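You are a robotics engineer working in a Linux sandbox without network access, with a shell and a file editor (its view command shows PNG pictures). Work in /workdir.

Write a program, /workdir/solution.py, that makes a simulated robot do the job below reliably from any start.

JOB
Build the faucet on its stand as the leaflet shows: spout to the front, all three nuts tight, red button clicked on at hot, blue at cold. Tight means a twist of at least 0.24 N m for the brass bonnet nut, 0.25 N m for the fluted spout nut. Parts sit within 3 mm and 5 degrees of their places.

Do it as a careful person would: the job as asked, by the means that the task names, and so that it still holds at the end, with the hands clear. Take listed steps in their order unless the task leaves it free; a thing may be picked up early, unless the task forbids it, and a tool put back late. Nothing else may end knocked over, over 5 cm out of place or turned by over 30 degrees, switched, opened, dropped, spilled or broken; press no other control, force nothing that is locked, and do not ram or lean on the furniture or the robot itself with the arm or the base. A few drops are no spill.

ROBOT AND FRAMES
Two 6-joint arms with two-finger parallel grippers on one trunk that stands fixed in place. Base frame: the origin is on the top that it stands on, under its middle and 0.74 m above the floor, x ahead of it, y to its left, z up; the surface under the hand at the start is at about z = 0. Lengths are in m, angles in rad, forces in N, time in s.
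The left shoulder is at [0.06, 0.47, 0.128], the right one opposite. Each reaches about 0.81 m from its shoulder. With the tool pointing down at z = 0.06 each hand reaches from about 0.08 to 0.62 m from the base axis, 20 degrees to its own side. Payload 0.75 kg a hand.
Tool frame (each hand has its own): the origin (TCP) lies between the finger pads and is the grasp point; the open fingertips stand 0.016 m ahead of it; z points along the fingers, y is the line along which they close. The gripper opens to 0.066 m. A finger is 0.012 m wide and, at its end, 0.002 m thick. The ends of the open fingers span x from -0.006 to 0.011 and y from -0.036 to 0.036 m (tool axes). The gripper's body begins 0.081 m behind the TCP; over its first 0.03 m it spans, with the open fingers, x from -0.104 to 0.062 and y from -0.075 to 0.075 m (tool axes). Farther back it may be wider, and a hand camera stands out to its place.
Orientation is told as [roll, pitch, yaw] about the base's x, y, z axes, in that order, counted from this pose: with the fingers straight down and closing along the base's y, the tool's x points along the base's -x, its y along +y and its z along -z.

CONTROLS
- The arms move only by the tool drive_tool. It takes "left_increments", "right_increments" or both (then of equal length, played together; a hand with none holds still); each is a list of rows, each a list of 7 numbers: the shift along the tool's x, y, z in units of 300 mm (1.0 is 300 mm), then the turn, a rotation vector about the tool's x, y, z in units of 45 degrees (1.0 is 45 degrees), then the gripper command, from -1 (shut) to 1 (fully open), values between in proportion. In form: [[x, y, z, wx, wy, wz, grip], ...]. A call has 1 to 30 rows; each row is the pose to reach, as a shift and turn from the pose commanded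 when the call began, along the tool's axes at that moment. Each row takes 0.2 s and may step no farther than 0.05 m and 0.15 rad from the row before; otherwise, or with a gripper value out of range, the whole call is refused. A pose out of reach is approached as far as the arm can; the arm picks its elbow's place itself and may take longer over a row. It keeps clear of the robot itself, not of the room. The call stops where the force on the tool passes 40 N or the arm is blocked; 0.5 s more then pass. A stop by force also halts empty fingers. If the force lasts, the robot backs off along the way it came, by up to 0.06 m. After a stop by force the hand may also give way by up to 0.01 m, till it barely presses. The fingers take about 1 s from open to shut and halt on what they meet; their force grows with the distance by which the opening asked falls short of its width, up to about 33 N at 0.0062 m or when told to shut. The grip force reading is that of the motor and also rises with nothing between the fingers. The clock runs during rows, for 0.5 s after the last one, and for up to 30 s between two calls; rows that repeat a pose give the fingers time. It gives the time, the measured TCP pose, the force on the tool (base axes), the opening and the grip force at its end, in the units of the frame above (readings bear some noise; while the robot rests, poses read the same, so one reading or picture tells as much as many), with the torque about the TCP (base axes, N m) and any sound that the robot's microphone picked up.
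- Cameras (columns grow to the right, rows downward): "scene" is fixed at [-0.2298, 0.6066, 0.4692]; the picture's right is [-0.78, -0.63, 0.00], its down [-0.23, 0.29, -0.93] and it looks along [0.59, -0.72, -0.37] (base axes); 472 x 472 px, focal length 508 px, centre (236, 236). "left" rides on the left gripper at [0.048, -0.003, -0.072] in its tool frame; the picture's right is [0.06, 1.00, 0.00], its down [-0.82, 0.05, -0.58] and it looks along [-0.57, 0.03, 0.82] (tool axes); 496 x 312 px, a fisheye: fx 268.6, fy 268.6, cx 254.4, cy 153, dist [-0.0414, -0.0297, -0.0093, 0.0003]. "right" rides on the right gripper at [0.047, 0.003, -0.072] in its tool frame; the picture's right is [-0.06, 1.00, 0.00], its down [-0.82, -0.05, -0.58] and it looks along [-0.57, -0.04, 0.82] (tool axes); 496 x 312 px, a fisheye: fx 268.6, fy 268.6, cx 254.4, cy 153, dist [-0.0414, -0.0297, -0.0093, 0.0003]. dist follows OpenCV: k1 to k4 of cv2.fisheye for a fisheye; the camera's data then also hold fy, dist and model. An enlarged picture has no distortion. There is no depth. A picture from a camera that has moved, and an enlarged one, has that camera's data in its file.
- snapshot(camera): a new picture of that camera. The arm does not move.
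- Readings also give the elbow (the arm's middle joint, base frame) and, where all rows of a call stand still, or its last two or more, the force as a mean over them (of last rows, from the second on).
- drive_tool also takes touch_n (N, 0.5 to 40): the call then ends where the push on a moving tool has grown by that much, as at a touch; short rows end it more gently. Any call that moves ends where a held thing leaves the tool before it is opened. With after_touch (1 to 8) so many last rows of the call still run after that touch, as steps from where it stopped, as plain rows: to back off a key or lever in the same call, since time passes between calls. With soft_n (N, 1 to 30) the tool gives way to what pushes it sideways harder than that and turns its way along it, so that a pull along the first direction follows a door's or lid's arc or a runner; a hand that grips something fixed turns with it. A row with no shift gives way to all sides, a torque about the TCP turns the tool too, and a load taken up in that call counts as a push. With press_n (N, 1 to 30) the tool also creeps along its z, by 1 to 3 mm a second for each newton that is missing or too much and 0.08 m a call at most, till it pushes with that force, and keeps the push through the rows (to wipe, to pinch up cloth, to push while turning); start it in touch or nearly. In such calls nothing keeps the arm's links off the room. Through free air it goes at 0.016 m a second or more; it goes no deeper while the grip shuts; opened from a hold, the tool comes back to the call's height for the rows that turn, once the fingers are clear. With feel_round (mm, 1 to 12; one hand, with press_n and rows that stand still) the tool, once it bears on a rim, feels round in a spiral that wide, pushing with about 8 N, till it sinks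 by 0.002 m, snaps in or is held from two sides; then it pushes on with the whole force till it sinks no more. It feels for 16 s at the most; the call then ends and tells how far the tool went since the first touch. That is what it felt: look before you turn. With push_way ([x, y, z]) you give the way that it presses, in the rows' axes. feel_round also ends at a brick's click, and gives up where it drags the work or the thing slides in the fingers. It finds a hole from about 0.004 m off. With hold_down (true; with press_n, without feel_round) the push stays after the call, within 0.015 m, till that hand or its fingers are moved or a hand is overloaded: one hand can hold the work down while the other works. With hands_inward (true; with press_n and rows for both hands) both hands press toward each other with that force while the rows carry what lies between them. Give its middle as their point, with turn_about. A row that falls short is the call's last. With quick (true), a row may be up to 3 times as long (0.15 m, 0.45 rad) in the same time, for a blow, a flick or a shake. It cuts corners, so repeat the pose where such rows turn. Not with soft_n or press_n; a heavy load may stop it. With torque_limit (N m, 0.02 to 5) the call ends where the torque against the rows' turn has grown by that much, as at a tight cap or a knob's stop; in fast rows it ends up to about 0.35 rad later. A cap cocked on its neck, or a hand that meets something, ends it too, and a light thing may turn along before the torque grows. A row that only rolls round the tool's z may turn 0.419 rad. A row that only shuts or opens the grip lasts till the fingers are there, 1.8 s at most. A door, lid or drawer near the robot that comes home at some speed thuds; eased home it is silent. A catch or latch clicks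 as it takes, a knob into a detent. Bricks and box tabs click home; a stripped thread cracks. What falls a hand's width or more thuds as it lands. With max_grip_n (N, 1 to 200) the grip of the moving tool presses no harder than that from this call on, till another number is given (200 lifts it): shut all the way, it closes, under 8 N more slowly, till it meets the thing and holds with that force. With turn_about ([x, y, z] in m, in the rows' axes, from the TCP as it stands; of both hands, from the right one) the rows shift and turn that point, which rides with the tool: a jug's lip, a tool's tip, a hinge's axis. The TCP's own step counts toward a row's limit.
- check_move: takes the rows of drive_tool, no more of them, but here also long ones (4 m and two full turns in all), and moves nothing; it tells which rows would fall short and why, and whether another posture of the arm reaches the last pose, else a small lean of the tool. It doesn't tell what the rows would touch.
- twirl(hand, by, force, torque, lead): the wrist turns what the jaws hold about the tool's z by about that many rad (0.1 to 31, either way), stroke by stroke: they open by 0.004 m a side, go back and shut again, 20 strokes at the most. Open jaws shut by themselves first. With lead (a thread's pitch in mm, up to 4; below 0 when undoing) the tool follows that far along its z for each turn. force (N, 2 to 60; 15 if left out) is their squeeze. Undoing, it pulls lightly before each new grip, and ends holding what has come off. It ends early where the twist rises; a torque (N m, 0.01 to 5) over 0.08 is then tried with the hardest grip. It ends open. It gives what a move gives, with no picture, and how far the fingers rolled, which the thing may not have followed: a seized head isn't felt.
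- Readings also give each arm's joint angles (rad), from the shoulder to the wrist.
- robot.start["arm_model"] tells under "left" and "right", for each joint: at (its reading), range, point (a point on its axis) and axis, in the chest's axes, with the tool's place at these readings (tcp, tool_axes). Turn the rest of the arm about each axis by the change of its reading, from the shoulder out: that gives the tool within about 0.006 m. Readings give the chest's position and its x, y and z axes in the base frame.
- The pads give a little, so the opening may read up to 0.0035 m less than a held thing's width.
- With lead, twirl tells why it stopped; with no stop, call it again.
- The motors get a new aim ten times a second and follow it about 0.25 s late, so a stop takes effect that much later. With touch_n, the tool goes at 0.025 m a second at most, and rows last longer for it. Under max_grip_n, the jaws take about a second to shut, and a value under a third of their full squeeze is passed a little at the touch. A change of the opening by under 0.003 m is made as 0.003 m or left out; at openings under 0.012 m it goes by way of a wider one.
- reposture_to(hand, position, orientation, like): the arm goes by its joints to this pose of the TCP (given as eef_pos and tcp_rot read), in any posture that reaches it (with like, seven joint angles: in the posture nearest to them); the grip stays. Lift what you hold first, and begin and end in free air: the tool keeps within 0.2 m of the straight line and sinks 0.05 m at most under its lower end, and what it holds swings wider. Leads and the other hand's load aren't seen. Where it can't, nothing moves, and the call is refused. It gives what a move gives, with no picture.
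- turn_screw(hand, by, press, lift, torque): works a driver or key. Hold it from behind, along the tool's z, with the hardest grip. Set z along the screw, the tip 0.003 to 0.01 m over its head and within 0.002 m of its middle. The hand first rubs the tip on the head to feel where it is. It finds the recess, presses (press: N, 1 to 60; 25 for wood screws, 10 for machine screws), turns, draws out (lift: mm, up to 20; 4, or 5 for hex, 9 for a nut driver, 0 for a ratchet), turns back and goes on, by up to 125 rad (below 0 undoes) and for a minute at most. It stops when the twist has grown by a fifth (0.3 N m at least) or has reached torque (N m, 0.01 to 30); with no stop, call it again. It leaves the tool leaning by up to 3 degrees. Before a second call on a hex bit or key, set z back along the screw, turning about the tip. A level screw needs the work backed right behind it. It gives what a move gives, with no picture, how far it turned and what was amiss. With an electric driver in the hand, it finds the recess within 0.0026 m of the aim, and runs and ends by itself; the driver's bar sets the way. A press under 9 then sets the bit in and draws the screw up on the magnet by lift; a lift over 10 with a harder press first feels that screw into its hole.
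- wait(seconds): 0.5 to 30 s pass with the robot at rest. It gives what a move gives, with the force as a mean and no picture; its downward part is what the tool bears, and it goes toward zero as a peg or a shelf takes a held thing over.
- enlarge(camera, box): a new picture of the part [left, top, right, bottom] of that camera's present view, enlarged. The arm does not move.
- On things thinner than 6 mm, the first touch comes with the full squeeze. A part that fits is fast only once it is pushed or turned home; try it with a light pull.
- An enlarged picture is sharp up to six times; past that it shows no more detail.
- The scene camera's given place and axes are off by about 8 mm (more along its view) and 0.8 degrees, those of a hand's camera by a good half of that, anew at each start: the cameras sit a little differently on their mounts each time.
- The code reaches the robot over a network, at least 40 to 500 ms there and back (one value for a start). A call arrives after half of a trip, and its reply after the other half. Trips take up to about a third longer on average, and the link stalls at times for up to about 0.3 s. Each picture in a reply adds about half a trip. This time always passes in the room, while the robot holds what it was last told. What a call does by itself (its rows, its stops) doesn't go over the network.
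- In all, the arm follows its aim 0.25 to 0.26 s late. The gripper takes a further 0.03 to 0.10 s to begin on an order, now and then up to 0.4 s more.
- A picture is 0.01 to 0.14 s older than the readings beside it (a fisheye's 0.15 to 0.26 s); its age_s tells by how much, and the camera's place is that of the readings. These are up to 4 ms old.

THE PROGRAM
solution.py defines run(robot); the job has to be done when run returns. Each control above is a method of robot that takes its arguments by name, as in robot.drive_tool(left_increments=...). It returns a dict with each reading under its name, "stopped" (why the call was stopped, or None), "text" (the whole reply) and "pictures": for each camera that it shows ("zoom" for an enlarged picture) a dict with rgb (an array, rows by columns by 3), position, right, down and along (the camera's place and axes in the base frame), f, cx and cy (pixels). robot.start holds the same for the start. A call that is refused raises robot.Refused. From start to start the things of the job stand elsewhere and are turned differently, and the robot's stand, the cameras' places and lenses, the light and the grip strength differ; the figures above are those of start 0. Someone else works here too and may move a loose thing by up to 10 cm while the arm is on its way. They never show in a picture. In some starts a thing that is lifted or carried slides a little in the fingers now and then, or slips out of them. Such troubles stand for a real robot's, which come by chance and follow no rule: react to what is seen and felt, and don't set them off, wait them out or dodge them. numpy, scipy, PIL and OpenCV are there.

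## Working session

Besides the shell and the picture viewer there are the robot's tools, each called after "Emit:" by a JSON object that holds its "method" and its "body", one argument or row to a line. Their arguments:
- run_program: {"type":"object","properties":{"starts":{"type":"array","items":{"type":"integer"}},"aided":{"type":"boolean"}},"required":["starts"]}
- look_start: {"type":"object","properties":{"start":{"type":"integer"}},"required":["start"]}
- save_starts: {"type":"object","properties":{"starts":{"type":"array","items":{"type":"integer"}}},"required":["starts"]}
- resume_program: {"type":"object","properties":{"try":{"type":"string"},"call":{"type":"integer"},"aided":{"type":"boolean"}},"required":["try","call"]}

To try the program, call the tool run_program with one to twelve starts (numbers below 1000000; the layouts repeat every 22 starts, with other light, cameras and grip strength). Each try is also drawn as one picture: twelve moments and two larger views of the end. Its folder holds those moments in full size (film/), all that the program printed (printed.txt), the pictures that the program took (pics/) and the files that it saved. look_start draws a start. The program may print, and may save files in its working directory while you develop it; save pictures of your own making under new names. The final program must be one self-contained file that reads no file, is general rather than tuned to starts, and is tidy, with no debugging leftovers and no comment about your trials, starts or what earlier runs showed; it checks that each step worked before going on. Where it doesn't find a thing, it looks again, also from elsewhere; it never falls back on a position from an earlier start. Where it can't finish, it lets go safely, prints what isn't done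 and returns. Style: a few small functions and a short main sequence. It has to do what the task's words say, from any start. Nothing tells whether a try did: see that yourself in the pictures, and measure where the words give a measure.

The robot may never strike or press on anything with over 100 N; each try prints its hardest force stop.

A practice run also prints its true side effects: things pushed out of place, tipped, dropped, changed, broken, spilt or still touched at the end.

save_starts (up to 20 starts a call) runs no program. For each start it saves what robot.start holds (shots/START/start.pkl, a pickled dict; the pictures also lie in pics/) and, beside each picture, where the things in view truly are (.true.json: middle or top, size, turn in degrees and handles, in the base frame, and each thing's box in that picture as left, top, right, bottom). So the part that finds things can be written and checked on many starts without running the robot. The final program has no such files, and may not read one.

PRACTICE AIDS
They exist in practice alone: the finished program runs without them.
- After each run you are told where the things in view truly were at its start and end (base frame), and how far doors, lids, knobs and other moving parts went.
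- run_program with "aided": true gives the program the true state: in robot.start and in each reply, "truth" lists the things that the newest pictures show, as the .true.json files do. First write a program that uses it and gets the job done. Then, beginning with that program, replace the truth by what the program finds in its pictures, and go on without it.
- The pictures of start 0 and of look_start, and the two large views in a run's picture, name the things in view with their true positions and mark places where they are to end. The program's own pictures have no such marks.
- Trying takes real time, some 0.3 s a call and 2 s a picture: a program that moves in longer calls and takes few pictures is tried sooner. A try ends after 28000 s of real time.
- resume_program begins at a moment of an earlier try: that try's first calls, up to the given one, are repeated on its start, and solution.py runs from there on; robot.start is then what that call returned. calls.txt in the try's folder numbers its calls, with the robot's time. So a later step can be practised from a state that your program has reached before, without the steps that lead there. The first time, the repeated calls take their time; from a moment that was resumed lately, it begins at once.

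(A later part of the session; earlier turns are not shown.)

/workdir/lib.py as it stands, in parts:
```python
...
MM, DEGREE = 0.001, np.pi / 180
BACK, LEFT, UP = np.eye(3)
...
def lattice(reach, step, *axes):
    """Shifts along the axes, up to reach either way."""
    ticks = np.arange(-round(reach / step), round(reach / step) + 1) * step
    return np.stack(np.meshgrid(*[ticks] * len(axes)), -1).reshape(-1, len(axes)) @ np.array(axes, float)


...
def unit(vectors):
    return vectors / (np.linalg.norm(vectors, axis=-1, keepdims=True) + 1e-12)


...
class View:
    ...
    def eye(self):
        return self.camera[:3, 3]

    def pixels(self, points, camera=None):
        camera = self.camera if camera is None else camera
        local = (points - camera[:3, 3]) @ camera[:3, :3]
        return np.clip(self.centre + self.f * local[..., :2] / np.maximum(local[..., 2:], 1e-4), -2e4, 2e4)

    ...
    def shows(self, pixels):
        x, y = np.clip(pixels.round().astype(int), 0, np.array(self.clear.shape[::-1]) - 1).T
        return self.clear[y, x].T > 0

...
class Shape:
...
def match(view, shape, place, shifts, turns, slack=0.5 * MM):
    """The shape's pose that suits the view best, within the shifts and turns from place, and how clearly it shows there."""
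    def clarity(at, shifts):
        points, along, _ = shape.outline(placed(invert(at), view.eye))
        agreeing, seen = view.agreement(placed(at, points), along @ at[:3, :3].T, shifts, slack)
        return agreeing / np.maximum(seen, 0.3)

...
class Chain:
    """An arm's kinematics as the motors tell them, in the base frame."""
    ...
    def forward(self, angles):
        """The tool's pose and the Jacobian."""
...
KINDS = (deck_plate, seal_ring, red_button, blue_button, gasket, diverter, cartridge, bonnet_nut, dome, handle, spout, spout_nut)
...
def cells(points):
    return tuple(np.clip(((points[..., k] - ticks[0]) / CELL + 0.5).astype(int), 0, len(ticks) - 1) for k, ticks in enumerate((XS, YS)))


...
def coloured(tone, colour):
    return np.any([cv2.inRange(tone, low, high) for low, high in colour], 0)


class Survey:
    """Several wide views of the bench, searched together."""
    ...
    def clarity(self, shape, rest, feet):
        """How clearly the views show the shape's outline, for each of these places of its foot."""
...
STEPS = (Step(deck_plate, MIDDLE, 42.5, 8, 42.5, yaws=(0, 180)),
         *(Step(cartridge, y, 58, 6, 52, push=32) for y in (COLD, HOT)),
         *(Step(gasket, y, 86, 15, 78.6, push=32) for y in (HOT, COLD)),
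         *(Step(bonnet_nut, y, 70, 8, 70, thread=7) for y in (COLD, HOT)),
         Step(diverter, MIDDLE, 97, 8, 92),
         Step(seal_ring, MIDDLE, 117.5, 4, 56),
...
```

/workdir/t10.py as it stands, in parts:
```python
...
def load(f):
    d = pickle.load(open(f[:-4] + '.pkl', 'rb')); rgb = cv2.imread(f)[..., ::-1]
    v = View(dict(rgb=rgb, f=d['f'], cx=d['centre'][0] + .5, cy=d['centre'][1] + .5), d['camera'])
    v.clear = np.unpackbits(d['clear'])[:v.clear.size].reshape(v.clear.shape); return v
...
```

View /workdir/v/a.png

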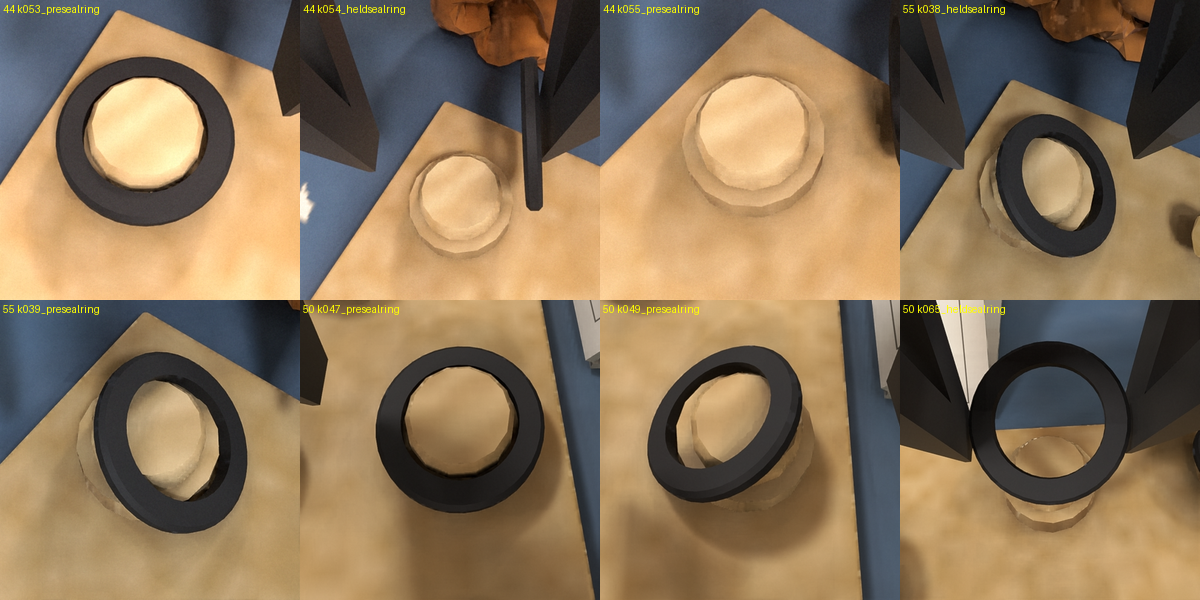

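```bash
cd /workdir; grep -l max_grip *.py; for f in x3.py x4.py; do echo "--- $f"; head -32 $f | cut -c1-170; done; for r in 044 045 046 047 048 049 050; do d=$(ls -d runs/${r}* | head -1); echo "$d: $(grep -cE 'ring' $d/dev.log) $(grep -E 'grip|squeez|max' $d/dev.log | head -3 | cut -c1-140 | tr '\n' '|')"; done
```

```text
x2.py
x3.py
x4.py
--- x3.py

def true_ring(robot, near):
    things = robot.truth['things'] if isinstance(robot.truth, dict) else robot.truth
    c = [t for t in things if 'ring' in t['name']]
    if not c: return None
    t = min(c, key=lambda t: np.linalg.norm(np.array(t['centre']) - [robot.x0, -0.08, 0] - near))
    return ((np.array(t['centre']) - [robot.x0, -0.08, 0] - near) * 1000).round(1), 'z', t['foot_top_z'], 'size', t.get('size'), 'yaw', t['yaw'], 'tilt', t['tilt']

TRIALS = [(200, 90, -4), (200, 75, -4), (4, 90, -4), (4, 75, -4), (12, 90, -4), (200, 90, -1)]

def run(robot):
    k = int(os.getcwd().split('start')[-1]) % 3
    robot = Spy(robot); bench = Bench(robot); find_stand(bench)
    robot.x0 = 0.289 if bench.hands[0].kit[0, 3] < 0.34 else 0.389
    bench.hands = bench.hands[:1]; calibrate(bench); hand = bench.hands[0]
    bench.clutter = ON_BOARD * 0.09
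    for y, (force, heading, low) in zip((-245, -315), TRIALS[2 * k:2 * k + 2]):
        log('TRIAL', force, heading, low)
        try:
            part = Part(seal_ring, upright(0.151, y * MM, 0.02)); grip = replace(seal_ring.carry, low=low); hold = grip.tool(heading, 0)
            hand.opening = OPEN; tool = part.place @ hold
            bench.travel(hand, raised(tool, 20 * MM)); hand.locate()
            part.place, clarity = sight(hand, part, part.place, lattice(6 * MM, 0.5 * MM, BACK, LEFT), 6 * MM)
            hand.jaws(52 * MM); tool = part.place @ hold
            hand.move(raised(tool, 12 * MM), pace=3 * MM); hand.move(tool, pace=4 * MM); hand.move(tool, pace=4 * MM)
            hand.opening = 0; hand.send([hand.order], max_grip_n=force); hand.send([hand.order] * 4)
            start = hand.tool
            for j in range(16):
                if j: hand.follow(hand.path([raised(start, 1.3 * j * MM)], 1), 0, -hand.downward())
                keep(hand.close_up(placed(part.place, RING.cloud), 15 * MM), 'lift'); t = true_ring(robot, part.place[:3, 3] + 2 * MM * UP)
                log('  ', mm(gap(tool, hand.tool))[:3], 'w %.1f' % (hand.width / MM), 'f', hand.reply['right_grasp_force'], hand.force.round(0), t[0], t[4], t[6], t[8])
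                if hand.width < 5 * MM: break
--- x4.py

def true_ring(robot, near):
    things = robot.truth['things'] if isinstance(robot.truth, dict) else robot.truth
    c = [t for t in things if 'ring' in t['name']]
    if not c: return None
    t = min(c, key=lambda t: np.linalg.norm(np.array(t['centre']) - [robot.x0, -0.08, 0] - near))
    return ((np.array(t['centre']) - [robot.x0, -0.08, 0] - near) * 1000).round(1), 'z', t['foot_top_z'], 'size', t.get('size'), 'yaw', t['yaw'], 'tilt', t['tilt']


def approach(bench, hand, y, heading, low):
    part = Part(seal_ring, upright(0.151, y * MM, 0.02)); grip = replace(seal_ring.carry, low=low); hold = grip.tool(heading, 0)
    hand.opening = OPEN; tool = part.place @ hold
    bench.travel(hand, raised(tool, 20 * MM)); hand.locate()
    part.place, clarity = sight(hand, part, part.place, lattice(4 * MM, 0.5 * MM, BACK, LEFT), 6 * MM)
    t = true_ring(hand.robot, part.place[:3, 3] + 2 * MM * UP)
    if t is None or abs(t[0]).max() > 3.5 or t[8] > 2: raise Trouble('not on the peg %s' % (t,))
    log('  yaw', t[6])
    hand.jaws(52 * MM); tool = part.place @ hold
    hand.move(raised(tool, 12 * MM), pace=3 * MM); hand.move(tool, pace=4 * MM); hand.move(tool, pace=4 * MM)
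    return part, grip, hold, tool

def state(hand, tag, tool, at=None):
    t = ''
    if at is not None:
        keep(hand.close_up(placed(at, RING.cloud), 25 * MM), tag); t = true_ring(hand.robot, at[:3, 3] + 2 * MM * UP); t = t and (t[0], t[6], t[8])
    log('  ', tag, mm(gap(tool, hand.tool))[:3], 'w %.1f' % (hand.width / MM), 'f', hand.reply['right_grasp_force'], t)

def tiny(bench, hand, y, heading, widths):
    for w in widths:
        log('TRIAL tiny', heading, w)
        part, grip, hold, tool = approach(bench, hand, y, heading, -3)
        hand.jaws(0); hand.jaws(44 * MM); hand.jaws(w * MM); state(hand, 'shut', tool)
runs/044_start0: 0 
runs/045_start0: 2 
runs/046_start0: 2 
runs/047_start0: 0 
runs/048_start0: 2 
runs/049_start2: 3 
runs/050_start2: 25 
```

```bash
cd /workdir; for d in runs/052_start{0,1,2}; do grep -A9 TRIAL $d/dev.log | grep -vE 'tips|locate|pre seal' | sed 's/  */ /g; s/\[ /[/g' | cut -c1-110 | awk 'NR<6 || (NR>10 && NR<15)'; done 2>/dev/null | head -30; ls -d runs/05[2345]* | tr '\n' ' '; echo; sed -n 33,70p x4.py | cut -c1-170; for d in runs/054*; do grep -E 'TRIAL|shut|up |lift|wall' $d/dev.log | sed 's/  */ /g; s/\[ /[/g; s/array//' | cut -c1-110 | head -9; done
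```

```text
runs/052_start12 runs/052_start13 runs/052_start14 runs/052_start15 runs/052_start16 runs/052_start17 runs/052_start18 runs/052_start19 runs/052_start20 runs/052_start21 runs/052_start22 runs/052_start23 runs/053_start0 runs/053_start1 runs/053_start2 runs/054_start100 runs/054_start101 runs/054_start102 runs/054_start103 runs/054_start104 runs/055_start105 runs/055_start106 runs/055_start107 
        hand.follow(hand.path([raised(hand.tool, 13 * MM)], MM), 0); state(hand, 'up', tool, part.place)
        hand.send([hand.order] * 15); state(hand, 'later', tool, part.place)
        hand.follow(hand.path([raised(tool, 2 * MM)], MM), 0); hand.jaws(50 * MM); hand.rise(15 * MM)

def slow(bench, hand, y, heading, low, pace, count):
    for _ in range(count):
        log('TRIAL slow', heading, low, pace)
        part, grip, hold, tool = approach(bench, hand, y, heading, low)
        hand.jaws(0); state(hand, 'shut', tool)
        hand.grip, hand.load = grip, Part(seal_ring, invert(hand.tool) @ part.place)
        path = hand.path([raised(hand.tool, 3 * MM)], MM) ; start = hand.tool
        path = [hand.angles_for(raised(start, h * MM)) for h in [1, 2, 3, *np.arange(3 + pace, 13, pace)]]
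        hand.follow(path, 0); state(hand, 'up', tool)
        if hand.width > 10 * MM: hand.follow(hand.path([raised(hand.tool, 15 * MM)], 2 * MM), 0)
        state(hand, 'high', tool, part.place)
        if hand.width < 10 * MM:
            hand.load = None; hand.jaws(50 * MM); hand.rise(15 * MM); continue
        laid = lay_down(bench, hand, upright(-0.118, -0.18, 0)); goal = upright(0.151, y * MM, 22.7 * MM)
        carry = Carry(hand, laid, seal_ring.grip, seal_ring.grip.tool(0, 0), goal); pick_up(bench, carry)
        bench.travel(hand, raised(goal, 15 * MM) @ invert(hand.load.place)); hand.locate(); check_grip(hand)
        place, _ = sight(hand, hand.load, hand.tool @ hand.load.place, lattice(3 * MM, 0.5 * MM, BACK, LEFT), 6 * MM)
        hand.load.place = invert(hand.tool) @ place; aim = goal @ invert(hand.load.place)
        hand.move(raised(aim, 10 * MM), pace=2 * MM); lower(hand, aim, 4, 1.5 * MM); let_go(hand)

def drag(bench, hand, y, heading, way, force, far):
    log('TRIAL drag', heading, way, force, far)
    part, grip, hold, tool = approach(bench, hand, y, heading, -5)
    hand.opening = 0; hand.send([hand.order], max_grip_n=force); hand.send([hand.order] * 3); state(hand, 'shut', tool)
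    hand.follow(hand.path([raised(tool, 7 * MM)], MM), 0); state(hand, 'up', tool, part.place)
    way = np.array([np.cos(way * DEGREE), np.sin(way * DEGREE), 0, 0, 0, 0]) * MM
    for d in range(6, far + 1, 6):
        hand.follow(hand.path([nudged(raised(tool, 7 * MM), way * d)], 2 * MM), 0); state(hand, 'drag', tool, part.place)
        if hand.width < 20 * MM: break
    hand.opening = 52 * MM; hand.send([hand.order], max_grip_n=200); hand.rise(30 * MM); state(hand, 'end', tool, part.place)

def run(robot):
    k = int(os.getcwd().split('start')[-1]) - 100
    robot = Spy(robot); bench = Bench(robot); find_stand(bench)
TRIAL tiny 90 39
 shut [-0.9 -0.5 -1.3] w 38.9 f 0.1 
 up [-0.8 -0.2 10.8] w 38.9 f 0.6 (([-0.9, -0.7, 12. ]), -90.0, 0)
TRIAL tiny 90 38.7
 shut [-0.2 -0.6 0.2] w 38.9 f 0.5 
 up [-0.5 -0.3 12. ] w 38.9 f 0.7 (([-0.3, -0.6, 12. ]), -90.0, 0)
TRIAL tiny 90 38.4
 shut [1.8 0.9 0.4] w 38.0 f 30.1 
 up [2.5 0.4 13. ] w 38.3 f 0.0 (([1.5, -1.4, -0. ]), -92.0, 0)
TRIAL drag 90 90 4 42
 shut [-0.5 0.6 -0.8] w 38.6 f 4.3 
 up [1.4 0.1 7.1] w 37.9 f 4.2 (([0.9, -0.6, 4. ]), -90.0, 0)
TRIAL drag 0 180 2 42
 shut [-0.6 2. -2.5] w 45.6 f 1.3 
 up [-0.5 -0.1 5.1] w 38.4 f 4.9 (([0.5, 0.5, 4. ]), -91.0, 1)
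TRIAL slow 90 -1.5 0.3
 shut [-0.5 -0. -1.3] w 37.8 f 33.0 
 up [-0.2 0. 13.5] w 17.3 f 33.0 
 shut [-0.5 -1. -0.4] w 20.4 f 0.0
 lifted w 20.4
TRIAL slow 90 -1.5 0.3
 shut [1.2 -1. -0.2] w 37.3 f 32.9 
 up [2.4 -0.6 14.2] w 17.2 f 33.3 
 shut [1.1 1.2 0.6] w 21.1 f 0.0
TRIAL slow 90 -2.5 0.6
 shut [-0.1 0.5 -1.8] w 38.0 f 28.2 
 up [-0.3 0.5 6.3] w 22.8 f 28.8 
 shut [1.9 0.2 1.9] w 25.6 f 0.0
TRIAL slow 90 -1.5 0.6
 shut [-0.2 -0.1 -0.4] w 38.0 f 29.2 
 up [-0.8 -0.5 8.3] w 22.3 f 28.9 
TRIAL slow 90 -2.5 1
 shut [-0.8 -0. -0.1] w 37.8 f 29.7 
 up [-0.3 0.5 9.2] w 22.4 f 30.0 
 shut [0.4 0.8 -0.5] w 20.6 f 0.1
 lifted w 20.6
TRIAL slow 75 -2.5 0.4
 shut [1.3 2.8 8.9] w 27.3 f 30.0 
 up [-3. 6.4 10.6] w 5.9 f 30.3 
TRIAL slow 75 -2.5 0.4
```

```bash
cd /workdir; for d in runs/054_start10{1,2}; do grep -E 'TRIAL|shut|up |drag' $d/dev.log | sed 's/  */ /g; s/\[ /[/g; s/array//' | cut -c1-90 | grep -A6 'TRIAL drag' | head -7; done; grep -B4 -A4 'held thing left' runs/05[67]*/dev.log | sed 's/runs.//; s/.dev.log//; s/  */ /g; s/\[ /[/g' | cut -c1-150 | head -22; for d in runs/055*; do grep -E 'TRIAL|shut|up |later|held thing' $d/dev.log | sed 's/  */ /g; s/\[ /[/g; s/array//' | cut -c1-80 | head -16 | tr '\n' '|'; echo; done
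```

```text
TRIAL drag 90 90 4 42
 shut [-0.5 0.6 -0.8] w 38.6 f 4.3 
 up [1.4 0.1 7.1] w 37.9 f 4.2 (([0.9, -0.6, 4. ]), -90.0, 0)
 drag [1.4 3.3 9.1] w 38.5 f 5.4 (([0.9, 1.4, 5. ]), -93.0, 2)
 drag [1.3 4. 7.5] w 38.6 f 6.0 (([0.9, 1.4, 3. ]), -93.0, 7)
 drag [-0.5 19.8 7. ] w 22.5 f 0.0 (([-1.1, -2.6, -0. ]), -92.0, 0)
 drag [-0.1 24. 9.2] w 0.0 f 25.7 (([-0.1, -2.6, -0. ]), -86.0, 0)
057_start38- lifted w 38.8
057_start38- held seal ring k024 (152.2 -246.8 62.1 y20 t0.1) moved [-0.5 -1. -0. -0. -0. -0. ] c 0.05 TRUE d[-1.2 2.8 -42.1] z20 y2 t0
057_start38- pre seal ring k025 (150.7 -243.1 20.0 y30 t0.0) moved [-2.4 2.2 0. -0. -0. -0. ] c 0.41 TRUE d[0.3 -0.9 -0. ] z20 y2 t0
057_start38- reach [0. -0.2 -0.2 -0.1 0.1 -0.2] [0.7 -0.3 4.1]
057_start38: #237 drive_tool: stopped in row 1 (right hand): the held thing left the tool; the commanded pose is now the measured one
057_start38- shut [-0.6 -0. -3.4] w 37.8 f 30.9
057_start38- lifted w 37.8
057_start38- held seal ring k026 (153.3 -249.2 70.9 y30 t1.7) moved [1.4 -2.6 -0. -0. -0. -0. ] c 0.05 TRUE d[-1.3 5.2 -50.9] z20 y7 t0
057_start38- LOCATE FAILED 0.37 k027_locate
057_start38- pre seal ring k028 (151.9 -244.4 20.0 y40 t0.0) moved [1.3 -1.3 0. -0. 0. -0. ] c 0.36 TRUE d[0.1 0.4 -0. ] z20 y7 t0
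057_start38- reach [0.1 0.4 -0.8 0.1 -0.1 -0.1] [13.3 4.2 -2.4]
057_start38: #250 drive_tool: stopped in row 1 (right hand): the held thing left the tool; the commanded pose is now the measured one
057_start38- shut [-0.3 -0.4 -0.4] w 37.8 f 31.1
057_start38- lifted w 37.8
057_start38- held seal ring k029 (152.7 -245.4 59.9 y40 t0.2) moved [0.6 -0.4 -0. -0. -0. 0. ] c 0.02 TRUE d[-1.8 0.4 -39.9] z20 y7 t0
057_start38- locate 1 0.43 [0.3 -0.3 -0.7 0.1 0.1 -0. ]
TRIAL scan 90|TRIAL scan 75|TRIAL tiny 90 39| shut [0.6 -0.7 -1. ] w 39.0 f 1.9 | up [0.5 -0.8 9.4] w 38.7 f 1.1 (([0.9, 0.7, 10. ]), -90.0, 0)| later [1.6 -0.3 11.3] w 38.7 f 1.1 (([1.9, 0.7, 12. ]), -90.0, 1)|TRIAL tiny 90 38.7| shut [-0.1 -0.3 0.4] w 39.0 f 0.4 | up [0.3 -0.1 10.1] w 39.0 f 0.8 (([0.7, -0.4, 10. ]), -90.0, 0)| later [1.2 0.2 11.7] w 39.0 f 0.2 (([1.7, 0.6, 12. ]), -90.0, 0)|TRIAL tiny 90 38.4| shut [-0.1 -0.3 -0.6] w 38.7 f 2.3 | #174 drive_tool: stopped in row 8 (right hand): the held thing left the tool; t| up [1.7 -0.1 6.8] w 38.7 f 2.3 (([1.9, -0.4, 5. ]), -90.0, 1)| later [1.8 0.2 7. ] w 38.7 f 2.6 (([1.9, 0.6, 5. ]), -90.0, 1)| #178 drive_tool: stopped in row 5 (right hand): the held thing left the tool; t|
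TRIAL scan 90|TRIAL scan 75|TRIAL tiny 90 39| shut [-0.8 -0.2 -2.2] w 39.0 f 0.3 | up [-0.4 0.2 7.5] w 39.0 f 0.4 (([-0.4, 1. , 10. ]), -90.0, 0)| later [0.8 0.6 10. ] w 39.0 f 0.0 (([0.6, 1. , 13. ]), -90.0, 1)|TRIAL tiny 90 38.7| shut [0.3 0.8 1. ] w 39.0 f 0.1 | up [0.8 1.2 11.3] w 39.0 f 0.1 (([1.4, 0.7, 11. ]), -90.0, 1)| later [1.8 1.7 13.2] w 39.0 f 0.0 (([2.4, 1.7, 13. ]), -90.0, 1)|TRIAL tiny 90 38.4| shut [-0.8 -0.1 -2. ] w 38.7 f 2.4 | #172 drive_tool: stopped in row 11 (right hand): the held thing left the tool; | up [-0.9 -0.2 5.4] w 38.5 f 1.5 (([-0.8, 0.6, 4. ]), -91.0, 1)| later [-0.8 0. 5.4] w 38.7 f 3.0 (([-0.8, 0.6, 4. ]), -91.0, 1)| #176 drive_tool: stopped in row 5 (right hand): the held thing left the tool; t|
TRIAL scan 90|TRIAL scan 75|TRIAL tiny 90 39| shut [0. 0.5 -0.4] w 39.1 f 1.3 | up [0.4 1.1 7.6] w 39.1 f 0.1 (([-0.2, -0. , -0. ]), -96.0, 0)| later [1.2 1.1 9.7] w 39.1 f 0.2 (([-0.2, -0. , -0. ]), -96.0, 0)|TRIAL tiny 90 38.7| shut [0.2 0.6 0.5] w 39.1 f 1.4 | up [0.3 0.8 10. ] w 39.1 f 0.0 (([-0.2, -0.1, -0. ]), -99.0, 0)| later [1.1 1.1 11.9] w 39.1 f 0.0 (([-0.2, -0.1, -0. ]), -99.0, 0)|TRIAL tiny 90 38.4| shut [0.2 0.6 0.4] w 38.4 f 1.5 | up [1.3 1.2 10.8] w 38.0 f 0.1 (([1.4, -0. , 4. ]), -103.0, 15)| later [1.9 1.7 12.7] w 38.0 f 0.0 (([1.4, -1. , 4. ]), -106.0, 16)|TRIAL tiny 90 38.1|TRIAL tiny 75 37.6|
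```

```bash
cd /workdir; sed -n '200,203p' runs/058_start52/calls.txt | cut -c1-150; cat > an2.py <<'EOF'
import pickle, glob, sys, re, numpy as np
np.set_printoptions(precision=1, suppress=True, linewidth=200)
def raw(d):
    out = []; f = open(d + '/raw.pkl', 'rb')
    while True:
        try: out.append(pickle.load(f))
        except EOFError: return out
if __name__ == '__main__':
    rows = []
    for d in sorted(glob.glob('runs/058*')):
        clean = {'left': True, 'right': True}
        for r in raw(d):
            if r['stopped']: clean[r['side']] = False
            if clean[r['side']] and abs(r['batch'] - r['order0']).max() < 1e-9 and abs(r['force'][2]) < 9:
                rows.append(np.r_[len(r['batch']), (r['order0'] - r['before']) * 1000, (r['angles'] - r['before']) * 1000])
    rows = np.array(rows); print(len(rows))
    for j in range(6):
        for n in (1, 2):
            x = rows[rows[:, 0] == n]; e, dq = x[:, 1 + j], x[:, 7 + j]
            qs = np.percentile(e, np.linspace(0, 100, 8))
            print(j, n, ' '.join('%5.1f:%5.1f±%.1f' % (e[k].mean(), dq[k].mean(), dq[k].std()) for a, b in zip(qs, qs[1:]) for k in [(e >= a) & (e <= b)]))
EOF
python3 an2.py
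```

```text
200 394.8 s drive_tool
201 395.1 s enlarge
202 396.7 s drive_tool
203 397.9 s drive_tool
759
0 1  -4.9: -0.4±0.8  -2.3: -0.4±0.9  -1.3: -0.3±0.9  -0.2: -0.2±0.9   0.8:  0.1±0.8   1.9:  0.2±1.1   4.2:  0.6±1.1
0 2  -4.7: -0.0±0.4  -2.1: -0.0±0.3  -1.1: -0.0±0.2  -0.1:  0.0±0.4   0.9:  0.0±0.2   2.0: -0.0±0.3   3.9: -0.0±0.3
1 1 -30.0: -1.6±1.6 -14.3: -0.2±0.8  -9.2: -0.3±0.7  -3.9: -0.1±1.0   6.6:  1.0±1.4  12.2:  1.2±1.3  17.4:  1.8±1.7
1 2 -28.4: -0.3±0.4 -14.2: -0.2±0.5  -9.0: -0.2±0.6  -4.0:  0.0±0.4   5.4:  0.1±0.6  10.8:  0.3±0.6  15.7:  0.1±0.5
2 1  -7.8: -0.6±2.0  -2.0: -0.0±1.1   0.4: -0.4±2.4   2.6:  0.6±1.7   4.7:  1.5±2.5   7.4:  2.0±2.4  13.1:  3.5±3.0
2 2  -7.5: -0.1±1.0  -2.2:  0.0±0.9  -0.1:  0.0±1.0   1.9:  0.1±0.9   3.5:  0.1±0.7   5.6:  0.3±0.7  10.7:  0.4±1.3
3 1  -8.9: -1.1±2.3  -3.9: -0.3±1.5  -1.3:  0.0±2.2   0.7: -0.4±1.8   2.1: -0.1±2.1   3.6:  0.2±1.8   6.2:  0.5±2.3
3 2  -8.4: -0.1±0.7  -3.6: -0.0±0.5  -1.3:  0.1±0.5   0.7: -0.1±0.5   2.3:  0.0±0.7   3.9:  0.0±0.5   6.5:  0.2±0.5
4 1  -9.7: -3.6±3.9  -5.0: -2.0±3.0  -2.8: -0.9±2.8  -1.3: -0.4±2.6   0.1:  0.4±2.6   2.0: -0.0±2.4   5.0:  1.7±2.7
4 2  -8.0: -0.1±1.2  -4.1: -0.3±1.2  -2.0: -0.3±0.9  -0.7: -0.2±0.9   0.7:  0.2±1.1   2.2:  0.0±0.9   5.1: -0.1±0.6
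5 1  -6.4: -1.6±2.8  -3.3: -0.7±2.1  -1.3: -0.2±2.0   0.1:  0.1±1.8   1.3: -0.0±2.5   3.1:  0.6±2.3   7.1:  2.3±3.8
5 2  -6.0: -0.1±0.8  -3.1: -0.0±0.7  -1.5: -0.1±0.6  -0.0: -0.1±0.4   1.3: -0.0±0.5   2.6:  0.1±0.7   6.6:  0.1±0.9
```

```bash
cd /workdir; cat > an3.py <<'EOF'
from an2 import *
rows = []
for d in sorted(glob.glob('runs/058*')):
    clean = {'left': True, 'right': True}; prev = {}
    for r in raw(d):
        s = r['side']
        if r['stopped']: clean[s] = False
        p = prev.get(s); prev[s] = r
        if p and clean[s] and len(r['batch']) == 1 and abs(r['batch'] - r['order0']).max() < 1e-9 and abs(r['force'][2]) < 9 and len(p['batch']) > 1:
            b = np.vstack([p['order0']] * 6 + [p['batch']])
            rows.append((r['n'] - p['n'], np.array([r['angles'] - r['before'], r['order0'] - r['before'], p['angles'] - p['before'], b[-1] - b[-3], b[-3] - b[-5], b[-5]-b[-7]]) * 1000))
for name, sel in (('straight after', lambda g: g == 1), ('after pictures', lambda g: g > 1)):
    x = np.array([r for g, r in rows if sel(g)]); print(name, len(x))
    for j in range(6):
        y = x[:, 0, j]; A = np.c_[np.ones(len(y)), x[:, 1, j], np.tanh(x[:, 2, j] / 5), np.tanh(x[:, 3, j] / 10), np.tanh(x[:, 4, j] / 10)]
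        c = np.linalg.lstsq(A, y, rcond=None)[0]; print(j, 'sd %.2f -> %.2f' % (y.std(), (y - A @ c).std()), c.round(2).tolist())
EOF
python3 an3.py
```

```text
straight after 271
0 sd 0.96 -> 0.90 [-0.04, 0.08, 0.08, 0.39, 0.36]
1 sd 1.44 -> 1.14 [0.33, 0.06, 0.02, 0.34, -0.33]
2 sd 2.55 -> 2.17 [0.31, 0.16, 0.85, 3.42, -2.96]
3 sd 2.16 -> 2.08 [-0.23, 0.09, 0.12, -1.23, 2.02]
4 sd 3.30 -> 2.83 [0.23, 0.29, 0.3, -7.09, 7.55]
5 sd 2.62 -> 2.37 [0.06, 0.25, 0.56, -1.38, 2.12]
after pictures 109
0 sd 1.09 -> 0.99 [-0.01, 0.08, 0.3, 0.0, 0.0]
1 sd 1.75 -> 1.45 [0.74, 0.08, -0.0, -1.94, 0.9]
2 sd 2.42 -> 2.17 [0.96, 0.17, 0.22, 10.5, -6.05]
3 sd 1.89 -> 1.84 [-0.08, 0.05, 0.0, 16.53, -1.29]
4 sd 3.08 -> 2.40 [118.91, 0.42, 0.35, -52.63, 163.69]
5 sd 3.15 -> 2.77 [0.06, 0.28, -0.4, 0.57, 3.49]
```

```bash
cd /workdir; cat > an4.py <<'EOF'
from an2 import *
from lib import *
class R: pass
start = pickle.load(open('shots/0/start.pkl', 'rb')); ch = {s: Chain(start, s) for s in ('left', 'right')}
rows = []
for d in sorted(glob.glob('runs/058*')):
    clean = {'left': True, 'right': True}; k = 0
    for r in raw(d):
        s = r['side']
        if r['stopped']: clean[s] = False
        issink = len(r['batch']) == 2 and abs(r['batch'][1] - r['order0']).max() > 1e-9 and np.allclose(r['batch'][0], (r['order0'] + r['batch'][1]) / 2)
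        k = k + 1 if issink else 0
        if k and k < 6 and r['force'][2] < 7:
            a, J = ch[s].forward(r['before']); b = ch[s].forward(r['angles'])[0]
            rad = unit((a[:3, 3] - ch[s].points[1]) * [1, 1, 0]); tan = np.cross(UP, rad) * (1 if s == 'left' else -1); dp = b[:3, 3] - a[:3, 3]
            rows.append((k, clean[s], dp @ rad * 1000, dp @ tan * 1000, dp[2] * 1000, *((rad @ J[:3]) * (r['angles'] - r['before']) * 1000)[1:4]))
x = np.array(rows)
for c in (1, 0):
    for k in range(1, 6):
        y = x[(x[:, 0] == k) & (x[:, 1] == c)]; print('clean' if c else 'after', k, len(y), 'rad,tan,z, radial by j1 j2 j3: mean', y[:, 2:].mean(0), 'sd', y[:, 2:].std(0))
EOF
python3 an4.py
```

```text
clean 1 109 rad,tan,z, radial by j1 j2 j3: mean [ 0.02  0.02 -3.08 -0.   -2.28  0.01] sd [0.55 0.4  1.57 0.06 1.36 0.03]
clean 2 85 rad,tan,z, radial by j1 j2 j3: mean [ 0.05  0.03 -2.92 -0.02 -1.78  0.  ] sd [0.44 0.26 1.51 0.11 1.25 0.01]
clean 3 70 rad,tan,z, radial by j1 j2 j3: mean [-0.13 -0.02 -2.82 -0.01 -1.93  0.  ] sd [0.55 0.23 1.33 0.06 1.   0.01]
clean 4 70 rad,tan,z, radial by j1 j2 j3: mean [-0.01  0.03 -2.82 -0.02 -1.6   0.  ] sd [0.45 0.23 1.46 0.06 1.04 0.01]
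clean 5 61 rad,tan,z, radial by j1 j2 j3: mean [ 0.05 -0.03 -2.91 -0.01 -1.56  0.  ] sd [0.53 0.24 1.03 0.04 0.78 0.02]
after 1 414 rad,tan,z, radial by j1 j2 j3: mean [ 0.04  0.08 -3.24 -0.05 -2.28 -0.  ] sd [0.7  0.57 2.38 0.19 1.9  0.03]
after 2 383 rad,tan,z, radial by j1 j2 j3: mean [-0.14  0.01 -3.18 -0.05 -2.18 -0.  ] sd [0.57 0.29 2.   0.17 1.5  0.01]
after 3 320 rad,tan,z, radial by j1 j2 j3: mean [ 0.02  0.03 -3.09 -0.05 -1.97  0.  ] sd [0.52 0.26 1.63 0.16 1.27 0.01]
after 4 248 rad,tan,z, radial by j1 j2 j3: mean [ 0.04 -0.01 -3.11 -0.04 -1.89  0.  ] sd [0.52 0.24 1.61 0.16 1.17 0.01]
after 5 196 rad,tan,z, radial by j1 j2 j3: mean [ 0.   -0.03 -3.08 -0.01 -1.8   0.  ] sd [0.5  0.26 1.52 0.11 1.11 0.01]
```

```bash
cd /workdir; for d in runs/058*; do echo -n "${d: -2}: "; awk '/^== STEP/{s=$3} /slid\?/{sl=$0} /held / && !/ring/ && /moved/{ m=$0; sub(/.*moved \[/,"",m); split(m,a," "); t=$0; sub(/.*TRUE d\[/,"",t); split(t,b," "); if (a[1]^2+a[2]^2+a[3]^2>6 || b[3]^2>4) printf "s%d moved(%s %s %s) dz %s; ", s,a[1],a[2],a[3],b[3]} /heard: thud|held thing left|not in the fingers|come along|not where/{k=$0; sub(/.*(heard: |: the |TROUBLE the )/,"",k); if (!(s k in seen)) printf "s%d %s; ", s, substr(k,1,22); seen[s k]=1}' $d/dev.log; echo; done; grep -hE '^ +(pre|held) ' runs/058*/dev.log | sed -E 's/^ +(pre|held) ([a-z ]+) k[0-9]+.* c (-?[0-9.]+).*/\1_\2|\3/' | sort -t'|' -k1,1 -k2,2n | awk -F'|' '{a[$1]=a[$1]" "$2; n[$1]++} END{for(k in a){split(a[k],v," "); print k, n[k], v[1], v[2], v[3], "med", v[int(n[k]/2)+1]}}' | sort | column -c 200
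```

```text
44: s10 seal ring is not where; s10 thud; 
45: s9 moved(0.4 -0. -3.6) dz 1.5]; s14 handle is not where it; 
46: s6 moved(0.5 -0.5 -4.8) dz 1.6]; 
47: s0 deck plate is not wher; s17 blue button is not whe; 
48: s0 moved(-0.2 -0. 0.) dz -2.1]; s13 held thing left the to; s13 thud; s14 thud, thud; s14 moved(1.7 -1.3 0.) dz 2.9]; s14 handle is not where it; s14 moved(0.1 0. -0.) dz 2.6]; 
49: s0 held thing left the to; s0 moved(-0.1 -2.5 -3.5) dz -2.3]; s3 held thing left the to; s10 seal ring is not where; s15 moved(1.5 3. -0.) dz 0.7]; 
50: s8 seal ring is not where; s8 seal ring is not in th; s9 moved(1.1 1.8 -0.) dz -5.5]; s11 spout is not in the fi; 
51: s5 moved(0.9 0.6 -3.2) dz 1.5]; 
52: 
53: s17 blue button is not whe; 
54: s7 diverter is not in the; 
55: s10 seal ring does not com; s10 seal ring is not where; s10 seal ring is not in th; bash: column: command not found
```

```bash
cd /workdir; ./st 058_start49 5 26 130 | tail -16; ./st 058_start49 7 16 130 | tail -14 | head -8; ./st 058_start50 17 24 130 | tail -16; grep -h -A3 'set spout' runs/058_start{45,46,47,51,52,53,54}/dev.log | grep -E 'set spout|swing' | cut -c1-130
```

```text
 shut [2. 0.8 1.3] w 30.9 f 33.0
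 lifted w 30.9
 held bonnet nut k559 (-0.4 -101.1 133.1 y105 t0.6) moved [0.1 -0.1 0. 0. -0. 0.1] c 0.33 TRUE d[0.5 0. -0.1] z133 y225 t1
 over [0.4 -0.5 56.3 -0.5 -0.3 -0.5] headroom 61
 sink 4 53.7/5 50.7/4 49.1/4 .. 5.2/3 3.2/5 1.1/4 0.4/13 0.4/20 [0.1 -0.2] [2.9 2.8]
 stroke (-0.4 -101.8 85.9 h-74 l1) w 30.9 Mz 0.10 [2.7 0.8 10.4]
 stroke (-0.4 -101.8 87.3 h-74 l0) w 30.9 Mz 0.13 [-4.1 -5.2 6.3]
 stroke (-1.0 -101.3 85.7 h-73 l0) w 30.9 Mz 0.07 [5.7 4.3 12.2]
 stroke (-0.8 -100.9 88.4 h-72 l0) w 30.9 Mz 0.09 [2.1 1.4 11.5]
 stroke (-0.6 -102.5 85.8 h-71 l1) w 30.9 Mz 0.07 [6.6 1.7 14.4]
 stroke (-0.8 -102.1 85.7 h-71 l0) w 30.9 Mz 0.04 [0.7 -1.4 7.3]
 stroke (-1.0 -102.3 87.5 h-70 l0) w 30.9 Mz 0.02 [0.7 -1.4 10.2]
 stroke (-1.4 -100.8 86.7 h-69 l0) w 31.3 Mz 0.10 [-0.1 0.6 9.2]
 #1630 drive_tool: stopped in row 10 (right hand): the torque grew by the amount asked
 creep (-2.0 -102.3 86.0 h21 l0) lag 0.73 Mz 0.22 w 30.9
 creep (-1.9 -102.3 85.9 h19 l1) lag 0.98 Mz 0.50 w 30.9
 pre diverter k578 (188.9 -363.9 0.0 y-0 t0.0) moved [-1.1 0.1 0. -0. -0. -0. ] c 0.24 TRUE d[-1. 0.9 -0. ] z0 y100 t0
 reach [0.4 0.8 0.7 -0.1 -0.2 0.1] [6.8 0.5 0.4]
 shut [0.8 0.6 0.3] w 11.7 f 32.7
 lifted w 11.7
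 held diverter k579 (-0.4 -8.6 132.8 y-0 t1.2) moved [-0.1 -0.1 0. 0. -0. 0. ] c 0.22 TRUE d[-1.3 0.5 -0.8] z132 y99 t1
 over [-2.7 -5. 26.7 0.2 -0.4 0.3] headroom 31
 sink 4 26.9/-1 25.5/5 [-1.8 -6.2] [2. 3.2]
 wiggle 1.2 [-0.4 -6.5 22.9]
 plan blue button right 0.0 (-148.1 89.3 19.0 h75 l0) -> (1.3 -100.3 134.3 h45 l0)
 pre blue button k599 (-148.4 85.9 0.0 y-30 t0.0) moved [0.2 -1.5 0. 0. -0. -0. ] c 0.26 TRUE none
 reach [0.4 0.2 0.2 0.1 0. 0. ] [3.2 13.6 -2.8]
 shut [0.4 0.2 1. ] w 19.4 f 33.3
 lifted w 19.4
 held blue button k600 (-0.8 -100.6 134.4 y-60 t0.8) moved [0.5 0.2 0. -0. -0. -0. ] c 0.23 TRUE none
 over [-2. 0.7 11.4 0.4 -0.2 0.3] headroom 16
 sink 4 7.3/1 6.5/11 6.3/20 [-1.7 0.8] [1.4 3.2]
 wiggle 1.2 [-1.6 0.7 6.3]
 sink 32 6.3/14 6.5/19 6.4/18 6.4/23 6.2/29 5.6/32 4.5/35 -3.9/30 [-2.1 -0.7] [0. -0.6]
 sink 32 16.5/4 13.9/4 11.4/5 .. 7.1/5 4.7/5 2.1/5 -0.6/5 -3.1/5 [0.1 0.2] [1. 1.4]
 proud -3.1
 TROUBLE the blue button is not on its post
 sink 32 17.0/5 14.8/5 12.1/4 .. 6.9/5 4.8/5 2.1/5 -0.7/6 -3.1/5 [0. 0.4] [1.6 0.9]
 proud -3.1
 TROUBLE no blue button is to be seen
   set spout k132 (-0.0 -0.0 57.0 y175 t2.4) moved [ -0.   -0.   -3.    0.3   2.3 -10. ] c 0.30 TRUE d[-2.7  1.8  1. ] z60 y-6 t0
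    swing [ 0.1  4.3  0.2  1.  -0.  -1.6] [ 3.7 16.6 -5.7]
   set spout k133 (-0.0 -0.0 56.0 y180 t2.5) moved [-0.  -0.  -4.   0.4  2.5 -0.5] c 0.34 TRUE d[-2.5  1.1  1.9] z60 y-1 t0
   set spout k058 (0.0 -0.0 56.7 y176 t2.1) moved [ 0.  -0.  -3.3  0.3  2.  -8.6] c 0.40 TRUE d[-3.4  0.6  1.8] z60 y-5 t0
    swing [-0.4  4.2 -0.2  1.  -0.1 -1.5] [10.2 23.  -0.3]
   set spout k059 (0.0 -0.0 58.5 y180 t1.3) moved [ 0.  -0.  -1.5  1.1  0.7 -0.7] c 0.41 TRUE d[-3.4  0.2  1.7] z60 y-1 t0
   set spout k058 (0.0 -0.0 56.3 y180 t2.5) moved [ 0.  -0.  -3.7  0.2  2.5 -5.2] c 0.31 TRUE d[-2.5  1.2  1.6] z60 y-1 t0
   set spout k042 (0.0 -0.0 58.3 y179 t1.6) moved [ 0.  -0.  -1.7  0.8  1.4 -6.3] c 0.38 TRUE d[-3.8  0.4  1.1] z60 y-1 t0
   set spout k042 (0.0 0.0 59.6 y179 t0.1) moved [ 0.   0.  -0.4 -0.1 -0.1 -6.3] c 0.34 TRUE d[-1.   0.4  1.6] z60 y-2 t0
   set spout k042 (0.0 -0.0 56.3 y179 t2.5) moved [ 0.  -0.  -3.7  0.3  2.5 -6.2] c 0.34 TRUE d[-3.6 -0.3  1.7] z60 y-2 t0
   set spout k125 (0.0 -0.0 58.0 y180 t1.1) moved [ 0.  -0.  -2.   0.3  1.  -5.5] c 0.35 TRUE d[-1.6  0.7  1.8] z60 y-1 t0
```

```bash
cd /workdir; cat > an5.py <<'EOF'
import re, glob, collections, numpy as np
from lib import STEPS
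out = collections.defaultdict(list); conf = collections.defaultdict(list)
for d in sorted(glob.glob('runs/058*')):
    L = open(d + '/dev.log').read().split('\n')
    for i, l in enumerate(L):
        if l.startswith('== STEP'): s = STEPS[int(l.split()[2])]
        m = re.match(r' +(pre|held) ([a-z ]+) k\d+.* c (-?[\d.]+)', l)
        if m: conf[m[1] + ' ' + m[2]].append(float(m[3]))
        if l.startswith('   over'):
            seq = []
            for k in L[i + 1:i + 12]:
                if 'sink' in k:
                    h = re.findall(r'(-?[\d.]+)/-?\d+', k); seq.append('%.0f' % (float(h[-1]) + s.stop) if h else '?')
                    nxt = L[L.index(k, i) + 1]
                    if 'wiggle' not in nxt and '#' not in nxt: break
            out[s.kind.name].append('>'.join(seq))
for k, v in out.items(): print(k, ':', ' '.join(v))
print('; '.join('%s %.2f/%.2f/%.2f' % (k, *np.percentile(v, [0, 10, 50])) for k, v in conf.items()))
EOF
python3 an5.py; cat >> an4.py <<'EOF'
a = x[:-1][(x[1:, 0] == x[:-1, 0] + 1)]; b = x[1:][(x[1:, 0] == x[:-1, 0] + 1)]
print('corr', [round(np.corrcoef(a[:, k], b[:, k])[0, 1], 2) for k in (2, 3, 4)])
EOF
python3 an4.py | tail -1
```

```text
deck plate : 118>117>117>41 41 42 42 43 118>105>42 42 41 43 42 42 43
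cartridge : 65>55>57 66>56>57 66>52 67>55 70>54 67>55 70>54 65>56 69>55 71>54 71>53 73>56 66>54 67>52>57 70>54 73>72>72>51 70>56 66>54 72>54 66>56 66>54 70>56 65>53 71>53>57
gasket : 119>82 84 119>84>86 116>83 121>80>85 112>80 114>82 119>84 120>83>86 119>82 123>84 123>84 120>84>86 117>82 119>81 118>82>86 119>82 120>84 122>83 84 119>83 117>83 120>78>85 119>83
bonnet nut : 71 70 105>105>105>71 71 71 87>69 71 70 71 70 70 104>99>99>99>99 104>104>70 71 70 78>68 70 74>74>71 70 80>70 104>70 74>70 70 71 120>74>70
diverter : 118>118>118>118>118 96 119>119>119>119>118 118>118>118>118>118 119>119>119>96 96 94 122>120>120>120>120 119>119>119>97 119>119>119>119>119 95 97 96 96 121>119>119>119>106>97
seal ring : 115 108 114 116 115 115 115 111 114 112 115 115 114 114 115 115 115 113 114 115
spout : 60 131>60 60 59 59 119>118>58 125>122>123>122>122 118>104>102>99>95>86 60 59 60 117>60 60
spout nut : 119>119>113 113 128>113 113 114>114>114 119>119>119>113 114>114>114 120>115>115 113 113 113 119>120>120>113
dome : 55 56 56 90>90>55 56 55 56 56 55 89>89>89>89>89 122>122>122>122>122 120>120>120>120>120 56 90>90>90>89>55 113>112>111>111>56 56 56 55 56 56 56 56 56 56 56 55
handle : 114>94 94 94 94 94 122>122>122>122>122 122>122>122>122>93 94 95 91 120>120>120>120>120 104>104>104>104>104 104>104>104>104>104 103>103>103>103>103 94 122>94 123>123>122>111>110>109 122>122>122>94 95 95 122>122>94 122>122>122>94 94 123>123>122>122>94 123>95 95 121>121>121>121>93 95 122>93 95
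red button : 115>116 116>117 115>116 115>117 114>114 122>114 115>116 122>113>116 115>117 123>115 121>113 116>115
blue button : 114 113 114>116 114 122>112>116 122>111 122>111>117 116>117 121>112>116 123>116
pre deck plate 0.05/0.65/0.73; held deck plate 0.52/0.53/0.58; pre cartridge 0.39/0.39/0.40; held cartridge 0.24/0.25/0.29; pre gasket 0.25/0.30/0.36; held gasket 0.19/0.20/0.22; pre bonnet nut 0.18/0.21/0.23; held bonnet nut 0.19/0.22/0.26; pre diverter 0.17/0.17/0.24; held diverter 0.22/0.22/0.24; pre seal ring 0.15/0.16/0.26; held seal ring -0.05/-0.01/0.29; pre spout 0.23/0.45/0.52; held spout 0.17/0.44/0.48; pre spout nut 0.37/0.39/0.41; held spout nut 0.29/0.30/0.33; pre dome 0.26/0.40/0.44; held dome 0.22/0.45/0.48; pre handle 0.00/0.29/0.32; held handle 0.20/0.26/0.30; pre red button 0.27/0.28/0.30; held red button 0.17/0.18/0.21; pre blue button 0.18/0.19/0.24; held blue button 0.20/0.21/0.23
corr [np.float64(-0.27), np.float64(-0.08), np.float64(0.41)]
```

```bash
cd /workdir; cat > t11.py <<'EOF'
import sys, glob, pickle, lib
from lib import *
from t10 import load
# usage: t11.py RUN firstk name x y z
run, k0, name = sys.argv[1:4]; at = np.array([float(a) for a in sys.argv[4:7]]) * MM
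fs = [f for f in sorted(glob.glob('runs/' + run + '*/k*_wide.png')) if int(f.split('/k')[1][:3]) >= int(k0)][:14]
views = [load(f) for f in fs]; seen = Survey(views); kind = next(k for k in KINDS if k.name == name)
feet = at + lattice(4 * MM, 2 * MM, BACK, LEFT); c = seen.clarity(kind.shape, np.eye(4), feet); print('clarity', c.max().round(2), feet[c.argmax()], 'needs', kind.clarity)
at = feet[c.argmax()]; ims = []
for v, t, near in zip(views, seen.tones, seen.near):
    px = v.pixels(at + kind.spots * MM)
    if near[cells(at)] and v.shows(px).any():
        x, y = np.clip(px.round().astype(int), 0, np.array(v.clear.shape[::-1]) - 1).T
        print(np.median(t[y, x], 0).round(), coloured(t, kind.colour)[y, x].mean().round(2))
        m = px.mean(0); ims.append(cv2.resize(cv2.getRectSubPix(v.rgb.astype(np.uint8), (100, 100), tuple(map(float, m))), (200, 200))[::-1, ::-1, ::-1])
cv2.imwrite('v/%s.png' % name[:4], np.hstack((ims + [0 * ims[0]] * 6)[:6]))
EOF
python3 t11.py 058_start44 56 'seal ring' 20 -258 12;  python3 t11.py 058_start49 54 gasket 82 81 12; python3 -c "
import cv2,numpy as np
cv2.imwrite('v/a.png', np.vstack([cv2.imread('v/seal.png'), cv2.imread('v/gask.png')]))"
```

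```text
clarity 0.13 [ 0.02 -0.26  0.01] needs 0.3
[  0.   2. -13.] 0.0
[-0.  0. -9.] 0.0
[ 5. -1. -7.] 0.0
[  1.   1. -10.] 0.0
[-0.  1. -6.] 0.0
[ 2.  1. -6.] 0.0
[ 3. -0. -7.] 0.0
clarity 0.12 [0.08 0.09 0.01] needs 0.3
[  0.   5. -18.] 0.0
[-0.  1. -7.] 0.0
[-1.  3.  3.] 0.0
[-1.  2.  6.] 0.0
[-1.  5. 15.] 0.0
[ -11.   33. -119.] 0.0
[-2.  5.  8.] 0.0
[-1.  2.  7.] 0.0
```

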